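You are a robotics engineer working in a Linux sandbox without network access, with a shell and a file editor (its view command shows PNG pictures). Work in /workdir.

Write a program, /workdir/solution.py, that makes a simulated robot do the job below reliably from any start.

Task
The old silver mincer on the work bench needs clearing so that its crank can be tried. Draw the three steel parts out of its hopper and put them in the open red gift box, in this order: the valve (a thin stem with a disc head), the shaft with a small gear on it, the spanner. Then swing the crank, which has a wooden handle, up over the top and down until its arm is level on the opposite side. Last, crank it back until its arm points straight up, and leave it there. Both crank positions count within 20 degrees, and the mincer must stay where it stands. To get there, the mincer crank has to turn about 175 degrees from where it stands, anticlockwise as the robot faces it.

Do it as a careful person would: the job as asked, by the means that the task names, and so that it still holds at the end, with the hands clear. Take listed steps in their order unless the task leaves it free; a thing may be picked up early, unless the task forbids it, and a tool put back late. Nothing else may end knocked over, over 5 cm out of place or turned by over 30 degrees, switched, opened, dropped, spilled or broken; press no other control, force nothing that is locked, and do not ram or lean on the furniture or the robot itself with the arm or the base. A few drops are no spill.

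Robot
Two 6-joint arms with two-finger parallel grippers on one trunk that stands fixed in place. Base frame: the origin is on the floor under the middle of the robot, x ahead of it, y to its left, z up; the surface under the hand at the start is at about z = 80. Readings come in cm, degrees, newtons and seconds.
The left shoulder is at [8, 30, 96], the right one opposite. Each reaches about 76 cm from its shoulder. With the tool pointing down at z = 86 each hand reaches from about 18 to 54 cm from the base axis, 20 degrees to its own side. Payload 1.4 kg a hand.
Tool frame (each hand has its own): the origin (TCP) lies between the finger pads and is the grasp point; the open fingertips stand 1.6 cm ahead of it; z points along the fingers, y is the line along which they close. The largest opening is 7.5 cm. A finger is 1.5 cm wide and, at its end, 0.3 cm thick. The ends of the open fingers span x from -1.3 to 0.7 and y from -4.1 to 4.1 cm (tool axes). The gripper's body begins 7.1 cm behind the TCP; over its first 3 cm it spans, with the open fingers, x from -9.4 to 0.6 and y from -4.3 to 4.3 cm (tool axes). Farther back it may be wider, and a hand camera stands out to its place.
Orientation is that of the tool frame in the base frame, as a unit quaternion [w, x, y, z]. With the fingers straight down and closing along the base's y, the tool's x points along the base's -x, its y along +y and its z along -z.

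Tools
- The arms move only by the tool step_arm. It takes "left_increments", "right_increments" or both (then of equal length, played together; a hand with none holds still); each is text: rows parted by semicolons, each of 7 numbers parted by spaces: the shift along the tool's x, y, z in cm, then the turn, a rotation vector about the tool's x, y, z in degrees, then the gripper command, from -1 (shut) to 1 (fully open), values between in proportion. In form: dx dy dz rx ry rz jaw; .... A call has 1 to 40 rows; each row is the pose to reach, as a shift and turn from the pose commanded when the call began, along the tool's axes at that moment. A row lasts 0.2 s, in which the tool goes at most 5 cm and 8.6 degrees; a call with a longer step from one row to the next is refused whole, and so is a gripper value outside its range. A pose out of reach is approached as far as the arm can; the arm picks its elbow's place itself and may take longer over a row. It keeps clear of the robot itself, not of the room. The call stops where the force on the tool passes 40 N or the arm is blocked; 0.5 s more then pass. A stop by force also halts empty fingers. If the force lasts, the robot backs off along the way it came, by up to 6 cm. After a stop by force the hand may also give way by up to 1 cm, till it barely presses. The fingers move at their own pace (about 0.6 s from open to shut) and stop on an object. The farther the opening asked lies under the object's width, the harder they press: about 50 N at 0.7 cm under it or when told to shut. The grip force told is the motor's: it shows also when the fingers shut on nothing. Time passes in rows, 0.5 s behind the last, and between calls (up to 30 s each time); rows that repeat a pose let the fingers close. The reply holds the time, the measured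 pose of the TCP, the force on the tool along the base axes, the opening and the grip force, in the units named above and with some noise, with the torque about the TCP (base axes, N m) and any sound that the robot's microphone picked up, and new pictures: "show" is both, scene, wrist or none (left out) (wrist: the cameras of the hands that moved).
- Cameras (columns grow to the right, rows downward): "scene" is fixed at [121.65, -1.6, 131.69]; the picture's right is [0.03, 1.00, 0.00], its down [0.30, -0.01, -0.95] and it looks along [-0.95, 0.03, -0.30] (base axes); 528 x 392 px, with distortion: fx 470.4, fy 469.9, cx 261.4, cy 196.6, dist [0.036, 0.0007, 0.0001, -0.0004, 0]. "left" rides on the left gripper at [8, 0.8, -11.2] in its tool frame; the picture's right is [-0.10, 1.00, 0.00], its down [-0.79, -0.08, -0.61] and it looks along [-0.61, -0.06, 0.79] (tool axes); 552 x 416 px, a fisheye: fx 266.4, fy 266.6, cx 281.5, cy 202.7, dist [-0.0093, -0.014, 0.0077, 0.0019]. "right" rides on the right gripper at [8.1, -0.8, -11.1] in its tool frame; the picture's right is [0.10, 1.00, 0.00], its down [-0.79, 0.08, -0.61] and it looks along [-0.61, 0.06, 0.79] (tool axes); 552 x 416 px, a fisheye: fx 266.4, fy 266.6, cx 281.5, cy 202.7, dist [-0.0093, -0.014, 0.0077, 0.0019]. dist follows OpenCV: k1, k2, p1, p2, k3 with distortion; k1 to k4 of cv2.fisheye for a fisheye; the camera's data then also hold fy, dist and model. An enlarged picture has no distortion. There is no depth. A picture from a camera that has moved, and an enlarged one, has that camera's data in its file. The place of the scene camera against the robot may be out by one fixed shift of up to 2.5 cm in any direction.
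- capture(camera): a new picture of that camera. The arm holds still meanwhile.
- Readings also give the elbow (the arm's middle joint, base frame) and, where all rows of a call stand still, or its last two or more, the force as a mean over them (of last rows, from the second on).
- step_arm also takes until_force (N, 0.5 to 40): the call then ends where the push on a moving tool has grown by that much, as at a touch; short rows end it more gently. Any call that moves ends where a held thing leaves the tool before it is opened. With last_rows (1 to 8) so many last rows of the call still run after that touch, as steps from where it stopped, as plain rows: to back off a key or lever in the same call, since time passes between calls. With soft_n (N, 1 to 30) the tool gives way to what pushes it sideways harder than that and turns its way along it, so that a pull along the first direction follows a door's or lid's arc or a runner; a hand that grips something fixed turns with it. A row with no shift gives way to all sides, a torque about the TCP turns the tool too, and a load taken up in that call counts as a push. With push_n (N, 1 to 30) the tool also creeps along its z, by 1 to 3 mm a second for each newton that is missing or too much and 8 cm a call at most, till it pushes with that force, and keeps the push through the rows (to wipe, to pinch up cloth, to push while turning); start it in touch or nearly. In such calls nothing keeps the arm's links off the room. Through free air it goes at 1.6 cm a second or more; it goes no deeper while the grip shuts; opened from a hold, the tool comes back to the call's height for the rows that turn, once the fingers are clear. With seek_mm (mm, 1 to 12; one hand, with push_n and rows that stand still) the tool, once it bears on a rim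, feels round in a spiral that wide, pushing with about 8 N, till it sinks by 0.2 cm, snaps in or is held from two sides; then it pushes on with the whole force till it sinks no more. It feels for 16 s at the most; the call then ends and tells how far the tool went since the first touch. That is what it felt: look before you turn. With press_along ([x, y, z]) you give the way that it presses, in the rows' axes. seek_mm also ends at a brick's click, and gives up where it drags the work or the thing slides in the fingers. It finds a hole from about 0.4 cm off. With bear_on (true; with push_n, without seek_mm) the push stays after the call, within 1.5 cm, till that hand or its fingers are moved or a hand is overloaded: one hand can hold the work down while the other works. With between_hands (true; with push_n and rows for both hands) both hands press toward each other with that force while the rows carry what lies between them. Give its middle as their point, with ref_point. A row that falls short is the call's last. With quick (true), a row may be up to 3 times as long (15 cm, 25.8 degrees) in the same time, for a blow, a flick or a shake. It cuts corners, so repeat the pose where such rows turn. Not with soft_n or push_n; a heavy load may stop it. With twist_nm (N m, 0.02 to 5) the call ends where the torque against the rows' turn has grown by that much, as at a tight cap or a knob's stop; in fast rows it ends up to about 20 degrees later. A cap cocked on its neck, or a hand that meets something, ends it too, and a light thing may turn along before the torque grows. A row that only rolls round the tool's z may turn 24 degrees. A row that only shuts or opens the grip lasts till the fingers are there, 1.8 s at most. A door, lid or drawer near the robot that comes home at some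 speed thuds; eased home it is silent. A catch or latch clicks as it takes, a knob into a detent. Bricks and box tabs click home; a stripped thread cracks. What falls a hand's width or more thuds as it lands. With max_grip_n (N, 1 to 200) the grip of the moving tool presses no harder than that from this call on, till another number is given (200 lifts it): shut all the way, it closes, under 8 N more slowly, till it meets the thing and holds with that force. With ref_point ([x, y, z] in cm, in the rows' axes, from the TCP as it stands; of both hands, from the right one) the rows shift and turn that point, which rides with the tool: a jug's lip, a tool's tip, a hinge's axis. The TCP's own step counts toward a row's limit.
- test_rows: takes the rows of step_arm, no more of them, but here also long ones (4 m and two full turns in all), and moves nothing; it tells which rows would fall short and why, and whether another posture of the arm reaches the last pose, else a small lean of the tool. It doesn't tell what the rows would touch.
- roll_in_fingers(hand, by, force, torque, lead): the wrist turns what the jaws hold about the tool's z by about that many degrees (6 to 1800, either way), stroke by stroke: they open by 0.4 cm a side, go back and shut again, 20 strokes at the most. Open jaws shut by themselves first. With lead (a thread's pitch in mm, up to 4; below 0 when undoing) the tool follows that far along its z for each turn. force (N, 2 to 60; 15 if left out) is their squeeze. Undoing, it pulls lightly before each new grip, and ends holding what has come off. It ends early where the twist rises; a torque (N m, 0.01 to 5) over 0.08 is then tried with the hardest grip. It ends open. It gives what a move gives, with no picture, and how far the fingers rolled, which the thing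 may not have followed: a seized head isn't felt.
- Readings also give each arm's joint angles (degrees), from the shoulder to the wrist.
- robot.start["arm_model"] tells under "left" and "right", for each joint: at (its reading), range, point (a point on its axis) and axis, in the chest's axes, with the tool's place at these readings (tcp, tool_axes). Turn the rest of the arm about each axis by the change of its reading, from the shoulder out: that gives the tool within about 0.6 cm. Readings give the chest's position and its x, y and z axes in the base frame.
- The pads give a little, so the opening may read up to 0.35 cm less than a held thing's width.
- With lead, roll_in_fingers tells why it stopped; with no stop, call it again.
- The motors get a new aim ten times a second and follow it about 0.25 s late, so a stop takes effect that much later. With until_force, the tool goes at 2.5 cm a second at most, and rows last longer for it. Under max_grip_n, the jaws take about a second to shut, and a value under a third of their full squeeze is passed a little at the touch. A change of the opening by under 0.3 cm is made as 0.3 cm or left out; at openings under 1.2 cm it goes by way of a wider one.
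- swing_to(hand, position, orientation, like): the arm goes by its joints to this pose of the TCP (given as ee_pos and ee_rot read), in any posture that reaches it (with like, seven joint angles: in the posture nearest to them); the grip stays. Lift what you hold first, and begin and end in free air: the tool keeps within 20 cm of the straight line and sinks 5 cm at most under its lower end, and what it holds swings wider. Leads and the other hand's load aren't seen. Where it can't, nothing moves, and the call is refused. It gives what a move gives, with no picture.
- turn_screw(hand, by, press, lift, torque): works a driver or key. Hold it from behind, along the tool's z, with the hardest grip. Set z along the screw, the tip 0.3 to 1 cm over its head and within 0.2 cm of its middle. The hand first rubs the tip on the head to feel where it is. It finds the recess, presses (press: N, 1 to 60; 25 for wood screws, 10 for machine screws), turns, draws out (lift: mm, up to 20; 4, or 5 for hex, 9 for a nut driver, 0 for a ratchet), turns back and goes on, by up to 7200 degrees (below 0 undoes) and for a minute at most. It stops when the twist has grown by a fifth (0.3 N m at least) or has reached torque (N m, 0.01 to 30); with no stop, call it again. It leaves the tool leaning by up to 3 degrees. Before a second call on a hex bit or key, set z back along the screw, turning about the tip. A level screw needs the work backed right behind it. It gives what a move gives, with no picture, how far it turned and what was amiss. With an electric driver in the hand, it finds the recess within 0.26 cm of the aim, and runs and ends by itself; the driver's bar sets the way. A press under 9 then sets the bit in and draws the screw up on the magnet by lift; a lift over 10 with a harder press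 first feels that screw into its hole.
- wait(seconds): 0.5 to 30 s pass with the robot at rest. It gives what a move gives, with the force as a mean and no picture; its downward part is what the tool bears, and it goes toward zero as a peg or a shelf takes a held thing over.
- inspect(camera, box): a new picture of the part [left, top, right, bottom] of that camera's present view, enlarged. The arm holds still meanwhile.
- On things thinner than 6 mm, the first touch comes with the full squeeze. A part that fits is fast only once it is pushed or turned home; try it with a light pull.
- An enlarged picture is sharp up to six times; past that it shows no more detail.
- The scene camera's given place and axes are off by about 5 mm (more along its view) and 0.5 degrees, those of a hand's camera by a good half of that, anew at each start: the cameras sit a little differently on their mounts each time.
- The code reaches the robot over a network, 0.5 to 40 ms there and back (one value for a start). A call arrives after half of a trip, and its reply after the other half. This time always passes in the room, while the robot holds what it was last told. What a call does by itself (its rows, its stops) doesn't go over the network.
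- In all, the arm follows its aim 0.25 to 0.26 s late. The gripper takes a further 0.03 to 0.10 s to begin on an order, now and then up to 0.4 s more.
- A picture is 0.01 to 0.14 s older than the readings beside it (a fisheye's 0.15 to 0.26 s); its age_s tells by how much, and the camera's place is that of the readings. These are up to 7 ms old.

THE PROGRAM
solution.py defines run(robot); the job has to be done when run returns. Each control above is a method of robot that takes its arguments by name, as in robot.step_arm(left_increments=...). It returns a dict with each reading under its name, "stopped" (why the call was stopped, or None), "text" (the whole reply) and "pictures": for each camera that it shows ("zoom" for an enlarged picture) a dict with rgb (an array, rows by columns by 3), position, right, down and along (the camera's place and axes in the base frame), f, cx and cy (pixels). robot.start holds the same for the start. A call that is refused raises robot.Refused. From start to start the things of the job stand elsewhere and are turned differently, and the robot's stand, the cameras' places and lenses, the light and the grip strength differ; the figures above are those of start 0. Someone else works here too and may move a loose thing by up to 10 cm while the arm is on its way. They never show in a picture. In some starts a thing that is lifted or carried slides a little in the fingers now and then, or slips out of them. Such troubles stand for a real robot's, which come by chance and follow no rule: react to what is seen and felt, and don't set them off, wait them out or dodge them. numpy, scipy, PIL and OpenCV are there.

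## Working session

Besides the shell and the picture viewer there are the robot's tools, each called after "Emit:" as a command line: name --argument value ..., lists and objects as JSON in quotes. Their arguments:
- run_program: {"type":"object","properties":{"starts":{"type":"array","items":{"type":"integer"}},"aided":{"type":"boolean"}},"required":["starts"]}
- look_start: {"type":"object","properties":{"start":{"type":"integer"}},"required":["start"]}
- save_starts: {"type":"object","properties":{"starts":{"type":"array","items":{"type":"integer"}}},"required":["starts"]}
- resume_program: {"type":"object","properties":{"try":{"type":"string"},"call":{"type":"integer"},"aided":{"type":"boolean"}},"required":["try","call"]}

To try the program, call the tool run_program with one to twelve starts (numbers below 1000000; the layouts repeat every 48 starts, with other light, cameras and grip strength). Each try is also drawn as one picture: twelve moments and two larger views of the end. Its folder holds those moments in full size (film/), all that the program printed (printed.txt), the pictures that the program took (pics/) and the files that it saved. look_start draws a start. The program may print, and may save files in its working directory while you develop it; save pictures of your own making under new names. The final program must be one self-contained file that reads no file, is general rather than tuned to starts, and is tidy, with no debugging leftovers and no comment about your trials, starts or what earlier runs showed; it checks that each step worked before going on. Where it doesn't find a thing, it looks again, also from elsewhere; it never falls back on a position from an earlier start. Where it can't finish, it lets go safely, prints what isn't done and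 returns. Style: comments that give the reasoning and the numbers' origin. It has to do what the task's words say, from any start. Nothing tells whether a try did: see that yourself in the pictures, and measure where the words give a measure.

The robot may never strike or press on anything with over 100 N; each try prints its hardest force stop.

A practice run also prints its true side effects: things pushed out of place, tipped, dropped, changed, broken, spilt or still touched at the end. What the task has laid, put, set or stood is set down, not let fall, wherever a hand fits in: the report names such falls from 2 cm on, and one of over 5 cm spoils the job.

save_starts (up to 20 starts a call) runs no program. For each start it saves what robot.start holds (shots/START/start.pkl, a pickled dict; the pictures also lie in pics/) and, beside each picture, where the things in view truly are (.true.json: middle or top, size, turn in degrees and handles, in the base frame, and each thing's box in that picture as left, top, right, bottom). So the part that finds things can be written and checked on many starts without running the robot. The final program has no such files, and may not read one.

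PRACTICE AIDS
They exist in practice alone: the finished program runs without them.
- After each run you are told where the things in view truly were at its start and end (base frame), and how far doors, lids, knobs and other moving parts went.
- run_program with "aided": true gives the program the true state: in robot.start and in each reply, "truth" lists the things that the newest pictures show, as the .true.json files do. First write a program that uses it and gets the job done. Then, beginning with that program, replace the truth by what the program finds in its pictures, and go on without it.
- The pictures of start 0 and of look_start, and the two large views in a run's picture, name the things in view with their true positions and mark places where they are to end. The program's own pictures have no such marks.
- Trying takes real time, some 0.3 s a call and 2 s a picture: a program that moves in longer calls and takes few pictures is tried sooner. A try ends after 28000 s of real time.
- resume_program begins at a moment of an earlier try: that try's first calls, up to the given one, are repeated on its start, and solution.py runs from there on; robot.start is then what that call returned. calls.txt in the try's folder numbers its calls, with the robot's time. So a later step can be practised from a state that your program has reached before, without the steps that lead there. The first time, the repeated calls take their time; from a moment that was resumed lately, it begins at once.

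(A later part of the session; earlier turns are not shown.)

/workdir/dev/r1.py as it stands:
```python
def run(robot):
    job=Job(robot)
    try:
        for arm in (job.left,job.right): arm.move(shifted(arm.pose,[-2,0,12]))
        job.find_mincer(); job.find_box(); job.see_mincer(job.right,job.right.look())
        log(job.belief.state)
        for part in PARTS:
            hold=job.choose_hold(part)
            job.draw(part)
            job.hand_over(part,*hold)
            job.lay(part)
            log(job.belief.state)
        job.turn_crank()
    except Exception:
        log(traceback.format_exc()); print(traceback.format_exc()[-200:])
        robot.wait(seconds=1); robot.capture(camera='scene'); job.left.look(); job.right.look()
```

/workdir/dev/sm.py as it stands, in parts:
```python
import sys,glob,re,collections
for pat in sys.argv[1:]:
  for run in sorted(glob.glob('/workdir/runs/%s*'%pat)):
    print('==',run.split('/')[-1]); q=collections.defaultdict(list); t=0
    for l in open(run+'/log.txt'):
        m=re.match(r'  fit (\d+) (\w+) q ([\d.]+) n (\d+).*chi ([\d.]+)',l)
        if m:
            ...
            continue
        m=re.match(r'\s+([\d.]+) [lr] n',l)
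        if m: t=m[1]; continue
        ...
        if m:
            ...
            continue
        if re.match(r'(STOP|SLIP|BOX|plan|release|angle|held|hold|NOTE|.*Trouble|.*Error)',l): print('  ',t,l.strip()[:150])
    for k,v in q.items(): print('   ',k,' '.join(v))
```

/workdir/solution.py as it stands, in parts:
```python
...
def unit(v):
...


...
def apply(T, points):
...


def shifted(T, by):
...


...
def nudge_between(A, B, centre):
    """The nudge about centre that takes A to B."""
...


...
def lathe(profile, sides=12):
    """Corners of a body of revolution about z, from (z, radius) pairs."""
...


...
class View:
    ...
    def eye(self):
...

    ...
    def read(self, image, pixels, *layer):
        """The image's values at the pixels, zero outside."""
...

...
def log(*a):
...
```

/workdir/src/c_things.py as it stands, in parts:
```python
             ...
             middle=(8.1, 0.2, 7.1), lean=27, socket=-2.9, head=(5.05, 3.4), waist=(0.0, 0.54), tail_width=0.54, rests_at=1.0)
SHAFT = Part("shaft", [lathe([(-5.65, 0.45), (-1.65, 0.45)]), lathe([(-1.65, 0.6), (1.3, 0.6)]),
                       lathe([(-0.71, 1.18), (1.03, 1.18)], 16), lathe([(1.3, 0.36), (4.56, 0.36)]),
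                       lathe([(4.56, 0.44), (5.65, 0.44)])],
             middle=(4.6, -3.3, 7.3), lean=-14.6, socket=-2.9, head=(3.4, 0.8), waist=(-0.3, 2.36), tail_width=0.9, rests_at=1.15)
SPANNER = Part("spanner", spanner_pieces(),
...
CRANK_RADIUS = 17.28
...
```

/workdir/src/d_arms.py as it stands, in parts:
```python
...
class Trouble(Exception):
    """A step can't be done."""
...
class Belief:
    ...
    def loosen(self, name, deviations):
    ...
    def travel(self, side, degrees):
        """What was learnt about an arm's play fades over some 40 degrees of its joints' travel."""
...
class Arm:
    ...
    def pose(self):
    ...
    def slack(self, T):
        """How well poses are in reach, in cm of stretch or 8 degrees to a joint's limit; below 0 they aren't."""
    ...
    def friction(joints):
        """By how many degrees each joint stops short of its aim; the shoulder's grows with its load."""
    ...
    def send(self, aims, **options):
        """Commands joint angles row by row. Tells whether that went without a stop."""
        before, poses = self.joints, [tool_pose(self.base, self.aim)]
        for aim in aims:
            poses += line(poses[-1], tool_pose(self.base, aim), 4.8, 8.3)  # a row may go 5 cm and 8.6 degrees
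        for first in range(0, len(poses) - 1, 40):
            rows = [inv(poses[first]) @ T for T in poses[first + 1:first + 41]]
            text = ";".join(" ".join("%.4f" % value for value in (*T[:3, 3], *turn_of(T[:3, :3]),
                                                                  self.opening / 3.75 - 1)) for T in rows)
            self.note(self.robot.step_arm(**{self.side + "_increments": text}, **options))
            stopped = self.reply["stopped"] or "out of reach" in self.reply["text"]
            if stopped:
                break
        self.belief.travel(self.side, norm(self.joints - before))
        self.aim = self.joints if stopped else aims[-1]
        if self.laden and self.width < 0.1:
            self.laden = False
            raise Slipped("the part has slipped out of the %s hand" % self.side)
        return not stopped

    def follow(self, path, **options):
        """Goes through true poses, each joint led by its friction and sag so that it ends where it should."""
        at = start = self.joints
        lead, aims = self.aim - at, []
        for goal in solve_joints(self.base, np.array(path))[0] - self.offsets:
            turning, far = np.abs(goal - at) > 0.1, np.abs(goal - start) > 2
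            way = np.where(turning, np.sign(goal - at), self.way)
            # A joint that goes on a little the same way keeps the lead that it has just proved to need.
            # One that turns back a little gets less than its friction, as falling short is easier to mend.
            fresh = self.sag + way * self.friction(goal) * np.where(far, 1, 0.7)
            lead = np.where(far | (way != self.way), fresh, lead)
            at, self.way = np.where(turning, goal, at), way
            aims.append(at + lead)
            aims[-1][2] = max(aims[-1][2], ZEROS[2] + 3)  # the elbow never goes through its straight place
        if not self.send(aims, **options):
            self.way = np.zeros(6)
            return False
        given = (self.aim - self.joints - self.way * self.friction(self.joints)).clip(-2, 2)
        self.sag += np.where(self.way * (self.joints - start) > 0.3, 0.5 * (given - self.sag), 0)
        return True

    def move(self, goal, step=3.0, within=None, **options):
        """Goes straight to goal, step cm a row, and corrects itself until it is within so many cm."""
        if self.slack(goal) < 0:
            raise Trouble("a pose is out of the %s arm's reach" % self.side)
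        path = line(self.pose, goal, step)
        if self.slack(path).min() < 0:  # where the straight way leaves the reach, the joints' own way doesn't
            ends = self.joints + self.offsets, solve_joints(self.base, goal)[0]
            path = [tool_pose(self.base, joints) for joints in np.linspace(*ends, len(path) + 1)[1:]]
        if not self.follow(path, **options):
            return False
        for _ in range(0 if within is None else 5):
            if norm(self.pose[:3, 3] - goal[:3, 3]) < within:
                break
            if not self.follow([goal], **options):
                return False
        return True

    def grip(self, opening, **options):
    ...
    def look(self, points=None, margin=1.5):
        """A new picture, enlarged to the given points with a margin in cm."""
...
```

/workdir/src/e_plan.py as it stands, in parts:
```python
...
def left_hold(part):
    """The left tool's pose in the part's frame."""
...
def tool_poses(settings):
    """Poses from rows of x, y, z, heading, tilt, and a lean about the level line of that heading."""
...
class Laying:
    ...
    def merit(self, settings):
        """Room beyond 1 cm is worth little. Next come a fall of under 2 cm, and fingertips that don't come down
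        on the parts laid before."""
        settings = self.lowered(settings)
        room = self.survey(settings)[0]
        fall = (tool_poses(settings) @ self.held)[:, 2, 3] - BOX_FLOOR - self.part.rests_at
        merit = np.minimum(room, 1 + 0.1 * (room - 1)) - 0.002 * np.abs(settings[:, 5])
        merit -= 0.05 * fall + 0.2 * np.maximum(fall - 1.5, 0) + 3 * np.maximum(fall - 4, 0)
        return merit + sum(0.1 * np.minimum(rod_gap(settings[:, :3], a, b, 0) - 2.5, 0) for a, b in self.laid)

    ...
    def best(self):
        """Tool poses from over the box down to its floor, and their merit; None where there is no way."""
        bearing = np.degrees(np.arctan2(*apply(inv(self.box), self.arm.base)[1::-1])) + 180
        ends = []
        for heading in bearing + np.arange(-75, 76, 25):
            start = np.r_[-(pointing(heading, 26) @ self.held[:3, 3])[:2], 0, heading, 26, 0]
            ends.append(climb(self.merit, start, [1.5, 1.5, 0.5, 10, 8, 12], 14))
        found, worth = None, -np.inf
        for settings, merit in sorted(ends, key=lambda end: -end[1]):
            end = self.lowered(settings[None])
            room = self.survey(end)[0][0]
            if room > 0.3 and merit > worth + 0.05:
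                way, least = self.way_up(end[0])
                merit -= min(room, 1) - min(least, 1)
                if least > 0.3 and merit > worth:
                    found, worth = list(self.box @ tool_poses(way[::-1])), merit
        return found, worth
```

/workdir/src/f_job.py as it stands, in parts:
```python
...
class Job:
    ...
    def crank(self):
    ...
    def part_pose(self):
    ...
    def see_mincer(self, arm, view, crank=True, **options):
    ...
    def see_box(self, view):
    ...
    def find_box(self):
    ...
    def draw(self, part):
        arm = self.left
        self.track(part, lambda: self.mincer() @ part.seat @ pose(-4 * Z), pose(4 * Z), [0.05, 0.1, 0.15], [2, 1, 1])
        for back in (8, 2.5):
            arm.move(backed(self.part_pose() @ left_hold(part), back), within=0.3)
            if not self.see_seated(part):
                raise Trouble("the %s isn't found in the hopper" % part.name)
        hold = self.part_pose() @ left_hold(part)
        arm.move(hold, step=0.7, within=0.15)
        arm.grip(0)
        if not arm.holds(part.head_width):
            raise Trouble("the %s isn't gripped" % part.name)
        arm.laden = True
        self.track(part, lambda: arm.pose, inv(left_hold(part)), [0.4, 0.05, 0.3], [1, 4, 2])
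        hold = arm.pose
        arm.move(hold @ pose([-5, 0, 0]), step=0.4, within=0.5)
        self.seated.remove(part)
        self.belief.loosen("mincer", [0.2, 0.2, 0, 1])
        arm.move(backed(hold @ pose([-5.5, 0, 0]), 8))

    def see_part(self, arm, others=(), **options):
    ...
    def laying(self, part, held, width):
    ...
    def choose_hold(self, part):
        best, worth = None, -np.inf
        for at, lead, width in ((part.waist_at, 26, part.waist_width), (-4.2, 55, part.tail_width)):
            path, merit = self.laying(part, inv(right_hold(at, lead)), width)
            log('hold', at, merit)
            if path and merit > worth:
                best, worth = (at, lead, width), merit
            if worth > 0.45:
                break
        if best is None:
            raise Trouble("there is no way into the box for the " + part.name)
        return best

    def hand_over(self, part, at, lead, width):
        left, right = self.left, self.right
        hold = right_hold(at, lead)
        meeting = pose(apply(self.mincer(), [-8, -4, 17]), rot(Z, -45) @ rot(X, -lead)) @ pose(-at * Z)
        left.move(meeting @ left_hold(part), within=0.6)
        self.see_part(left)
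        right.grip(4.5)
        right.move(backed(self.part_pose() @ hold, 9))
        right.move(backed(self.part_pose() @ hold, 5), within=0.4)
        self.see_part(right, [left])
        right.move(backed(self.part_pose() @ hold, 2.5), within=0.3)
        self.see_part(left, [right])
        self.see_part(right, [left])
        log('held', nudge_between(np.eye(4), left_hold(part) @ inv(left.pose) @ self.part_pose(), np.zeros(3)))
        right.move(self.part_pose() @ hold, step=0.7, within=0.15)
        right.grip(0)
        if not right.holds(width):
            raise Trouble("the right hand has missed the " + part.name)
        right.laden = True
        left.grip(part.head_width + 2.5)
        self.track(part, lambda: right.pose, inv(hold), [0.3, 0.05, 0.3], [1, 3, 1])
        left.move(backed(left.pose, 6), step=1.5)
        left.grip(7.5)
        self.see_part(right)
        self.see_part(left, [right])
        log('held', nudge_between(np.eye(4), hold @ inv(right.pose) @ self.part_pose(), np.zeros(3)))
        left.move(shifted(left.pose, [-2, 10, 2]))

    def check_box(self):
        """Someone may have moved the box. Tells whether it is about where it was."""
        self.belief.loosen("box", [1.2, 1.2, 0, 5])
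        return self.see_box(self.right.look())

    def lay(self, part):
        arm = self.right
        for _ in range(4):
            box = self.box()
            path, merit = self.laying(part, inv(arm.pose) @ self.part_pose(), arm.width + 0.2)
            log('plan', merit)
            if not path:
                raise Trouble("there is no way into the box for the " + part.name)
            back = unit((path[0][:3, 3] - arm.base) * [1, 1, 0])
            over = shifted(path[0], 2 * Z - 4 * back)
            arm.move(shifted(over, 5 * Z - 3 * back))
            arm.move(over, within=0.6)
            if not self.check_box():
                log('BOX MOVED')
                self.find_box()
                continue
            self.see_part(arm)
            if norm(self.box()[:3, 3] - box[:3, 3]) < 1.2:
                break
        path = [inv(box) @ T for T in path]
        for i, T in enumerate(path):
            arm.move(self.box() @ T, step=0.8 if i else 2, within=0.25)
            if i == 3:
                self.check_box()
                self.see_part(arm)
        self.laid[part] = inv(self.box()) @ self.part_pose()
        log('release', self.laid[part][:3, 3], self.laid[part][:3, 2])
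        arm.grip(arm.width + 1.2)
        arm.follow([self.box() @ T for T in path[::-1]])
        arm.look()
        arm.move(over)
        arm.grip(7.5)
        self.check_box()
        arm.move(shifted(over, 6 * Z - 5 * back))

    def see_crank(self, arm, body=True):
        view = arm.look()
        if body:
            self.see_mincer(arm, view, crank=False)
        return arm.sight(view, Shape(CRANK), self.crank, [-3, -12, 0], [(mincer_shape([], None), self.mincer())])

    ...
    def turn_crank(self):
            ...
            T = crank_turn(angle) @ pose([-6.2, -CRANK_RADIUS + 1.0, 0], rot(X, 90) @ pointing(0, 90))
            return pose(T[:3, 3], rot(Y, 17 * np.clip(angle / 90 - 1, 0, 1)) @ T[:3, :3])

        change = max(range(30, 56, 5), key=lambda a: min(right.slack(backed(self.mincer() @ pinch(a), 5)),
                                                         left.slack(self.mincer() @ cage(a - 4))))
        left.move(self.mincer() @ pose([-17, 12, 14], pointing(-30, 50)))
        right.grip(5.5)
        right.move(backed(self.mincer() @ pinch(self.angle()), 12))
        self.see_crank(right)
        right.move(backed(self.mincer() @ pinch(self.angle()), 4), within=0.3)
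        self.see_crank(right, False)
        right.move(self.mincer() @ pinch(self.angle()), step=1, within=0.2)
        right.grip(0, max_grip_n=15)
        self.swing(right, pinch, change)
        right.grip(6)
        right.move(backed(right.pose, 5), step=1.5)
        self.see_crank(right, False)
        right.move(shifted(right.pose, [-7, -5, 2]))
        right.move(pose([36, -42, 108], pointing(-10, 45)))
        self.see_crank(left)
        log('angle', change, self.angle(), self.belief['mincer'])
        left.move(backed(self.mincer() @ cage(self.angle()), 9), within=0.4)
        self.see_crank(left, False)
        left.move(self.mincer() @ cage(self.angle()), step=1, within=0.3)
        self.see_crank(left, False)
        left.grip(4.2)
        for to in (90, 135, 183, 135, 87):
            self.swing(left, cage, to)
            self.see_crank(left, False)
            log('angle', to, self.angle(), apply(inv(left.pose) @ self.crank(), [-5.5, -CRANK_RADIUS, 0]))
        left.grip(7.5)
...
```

View /workdir/dev/m.png

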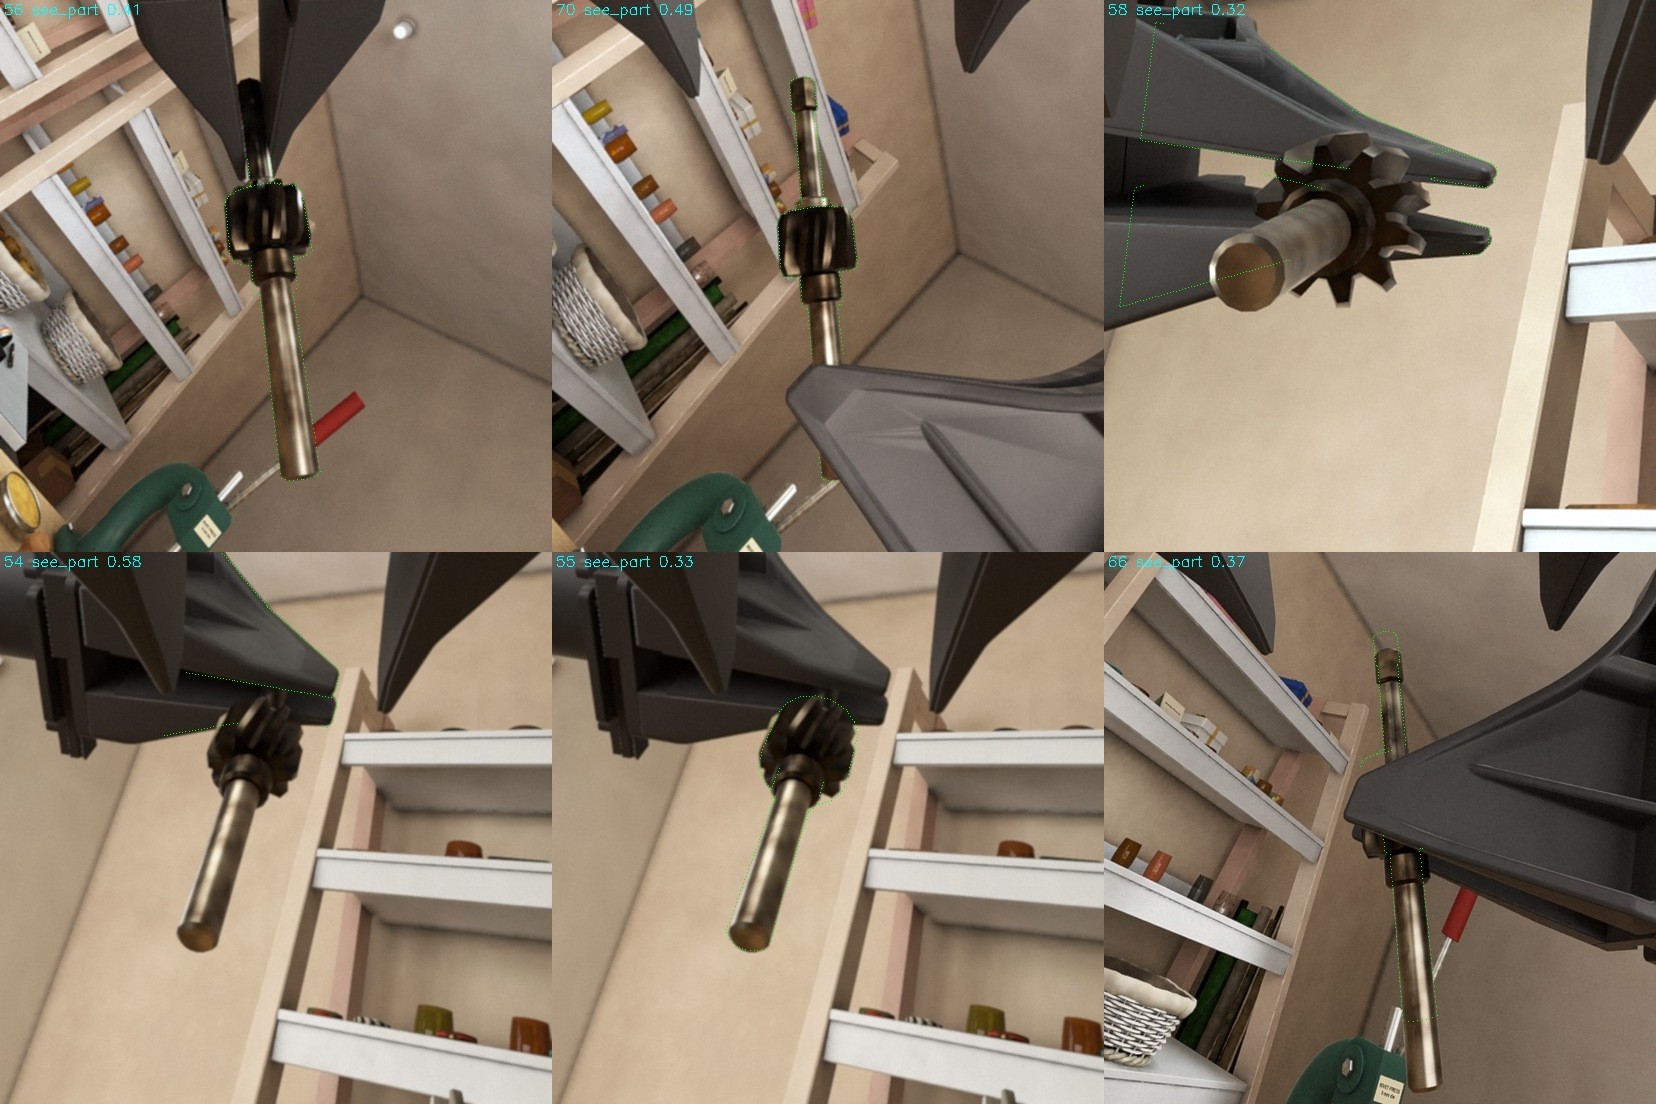

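```bash
cd /workdir && python - <<'E'
s=open('src/d_arms.py').read()
s=s.replace('''            stopped = self.reply["stopped"] or "out of reach" in self.reply["text"]
            if stopped:
                break
        self.belief.travel(self.side, norm(self.joints - before))
        self.aim = self.joints if stopped else aims[-1]
''','''            stopped = self.reply["stopped"] or "out of reach" in self.reply["text"]
            if stopped:
                break
        self.belief.travel(self.side, norm(self.joints - before))
        self.aim = aims[-1]
        if stopped:  # the next rows count from where the arm has got to; a row that fell short keeps its lead
            self.aim = self.joints + (0 if self.reply["stopped"] else (self.aim - self.joints).clip(-3, 3))
''')
s=s.replace('''        given = (self.aim - self.joints - self.way * self.friction(self.joints)).clip(-2, 2)
        self.sag += np.where(self.way * (self.joints - start) > 0.3, 0.5 * (given - self.sag), 0)
''','''        given = self.aim - self.joints - self.way * self.friction(self.joints)
        if norm(self.joints - start) > 10:  # no load here gives 2 degrees: more than that is a miscounted aim
            self.aim = self.aim - given + given.clip(-2, 2)
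        self.sag += np.where(self.way * (self.joints - start) > 0.3, 0.5 * (given.clip(-2, 2) - self.sag), 0)
''')
s=s.replace("if self.slack(goal) < 0:\n            raise","if self.slack(goal) < -0.7:\n            raise")
open('src/d_arms.py','w').write(s)

s=open('src/c_things.py').read()
s=s.replace("lathe([(-5.65, 0.45), (-1.65, 0.45)])","lathe([(-5.65, 0.42), (-1.65, 0.42)])").replace("tail_width=0.9","tail_width=0.84")
open('src/c_things.py','w').write(s)

s=open('src/e_plan.py').read()
s=s.replace("0.2 * np.maximum(fall - 1.5, 0)","0.1 * np.maximum(fall - 1.5, 0)")
s=s.replace("found, worth = list(self.box @ tool_poses(way[::-1])), merit","found, worth = way, merit")
s=s.replace('''"""Tool poses from over the box down to its floor, and their merit; None where there is no way."""''','''"""Settings from the box's floor up to over it, and their merit; None where there is no way."""''')
open('src/e_plan.py','w').write(s)

s=open('src/f_job.py').read()
s=s.replace("if path and merit > worth:","if merit > worth:").replace("if worth > 0.45:","if worth > 0.6:")
s=s.replace("inv(left_hold(part)), [0.4, 0.05, 0.3], [1, 4, 2])","inv(left_hold(part)), [0.3, 0.05, 0.3], [1, 8, 2])")
s=s.replace('''        self.see_part(right)
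        self.see_part(left, [right])
        log('held', nudge_between(np.eye(4), hold @''','''        self.see_part(left, [right])
        right.look(apply(self.part_pose(), self.part.shape.corners), 2.5)
        log('held', nudge_between(np.eye(4), hold @''')
a=s.index('    def check_box(self):'); b=s.index('    def see_crank')
s=s[:a]+'''    def check_box(self):
        """Someone may have moved the box. Tells whether it is about where it was."""
        arm = self.right
        self.belief.loosen("box", [1.2, 1.2, 0, 5])
        view = arm.look()
        if not self.see_box(view):
            return False
        if norm(apply(self.crank(), [-5, -CRANK_RADIUS, 0]) - apply(self.box(), 10 * Z)) < 16:
            self.belief.loosen("crank", 1)
            self.see_crank(arm, view)
        return True

    def on_way(self, way, height):
        """The tool's pose on a way into the box, at a height over the bench."""
        return self.box() @ tool_poses(np.array([[np.interp(height, way[:, 2], column) for column in way.T]]))[0]

    def descend(self, way, to):
        """Goes down the way to a height, 1.5 cm at a time. Gives by how much something has kept it from there."""
        arm = self.right

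        def height():
            return arm.pose[2, 3] - self.box()[2, 3]

        goal = height()
        while goal > to:
            for _ in range(3):
                here = self.on_way(way, height())
                if norm(here[:2, 3] - arm.pose[:2, 3]) < 0.3:
                    break
                arm.move(here)
            goal = max(min(goal, height()) - 1.5, to)
            for _ in range(3):
                arm.move(self.on_way(way, goal), step=0.8)
                if height() < goal + 0.5:
                    break
            else:
                return height() - to
        return 0

    def lay(self, part):
        arm = self.right
        for _ in range(4):
            box = self.box()
            way, merit = self.laying(part, inv(arm.pose) @ self.part_pose(), arm.width + 0.2)
            log('plan', merit)
            if way is None:
                raise Trouble("there is no way into the box for the " + part.name)
            top = self.on_way(way, way[-1, 2])
            back = unit((top[:3, 3] - arm.base) * [1, 1, 0])
            over = shifted(top, 2 * Z - 4 * back)
            if norm(over[:3, 3] - arm.pose[:3, 3]) > 4:
                arm.move(shifted(over, 5 * Z - 3 * back))
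            arm.move(over, within=0.6)
            if not self.check_box():
                log('BOX MOVED')
                self.find_box()
                continue
            arm.look(apply(self.part_pose(), self.part.shape.corners), 2.5)
            if norm(self.box()[:3, 3] - box[:3, 3]) < 0.8:
                break
        arm.move(self.on_way(way, way[-1, 2]), step=2)
        self.descend(way, way[-4, 2])
        if not self.check_box():
            raise Trouble('box lost')
        arm.look(apply(self.part_pose(), self.part.shape.corners), 2.5)
        short = self.descend(way, way[0, 2])
        self.laid[part] = inv(self.box()) @ self.part_pose()
        log('release', short, self.laid[part][:3, 3], self.laid[part][:3, 2])
        arm.grip(arm.width + 1.2)
        arm.follow([self.on_way(way, h) for h in np.arange(way[0, 2] + short + 1, way[-1, 2] + 1, 1.2)])
        arm.look()
        arm.move(over)
        arm.grip(7.5)
        self.check_box()
        arm.move(shifted(over, 6 * Z - 5 * back))

'''+s[b:]
s=s.replace('''    def see_crank(self, arm, body=True):
        view = arm.look()
        if body:
            self.see_mincer(arm, view, crank=False)
''','''    def see_crank(self, arm, view):
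''')
s=s.replace("self.see_crank(right, False)","self.see_crank(right, right.look())").replace("self.see_crank(left, False)","self.see_crank(left, left.look())")
s=s.replace("self.see_crank(right)","self.see_crank(right, right.look())").replace("self.see_crank(left)","self.see_crank(left, left.look())")
open('src/f_job.py','w').write(s)
E
sed -i "s/if re.match(r'(STOP|SLIP|BOX|plan|release|angle|held|hold|NOTE|.\*Trouble|.\*Error)',l)/if re.match(r'(STOP|SLIP|BOX|NOTE|.*Trouble|.*Error'+('|plan|release|angle|held|hold)' if V else ')'),l)/; s/^for pat in sys.argv\[1:\]:/V='-v' in sys.argv; Q='-q' in sys.argv\nfor pat in [a for a in sys.argv[1:] if a[0]!='-']:/; s/    for k,v in q.items(): print('   ',k,' '.join(v))/    for k,v in q.items():\n        v=v if Q else [x for x in v if '#' in x]\n        if v: print('   ',k,' '.join(v))/" dev/sm.py
bash dev/mk.sh dev/r1.py; python -c "import ast;ast.parse(open('solution.py').read())"
```

```text
(no output)
```

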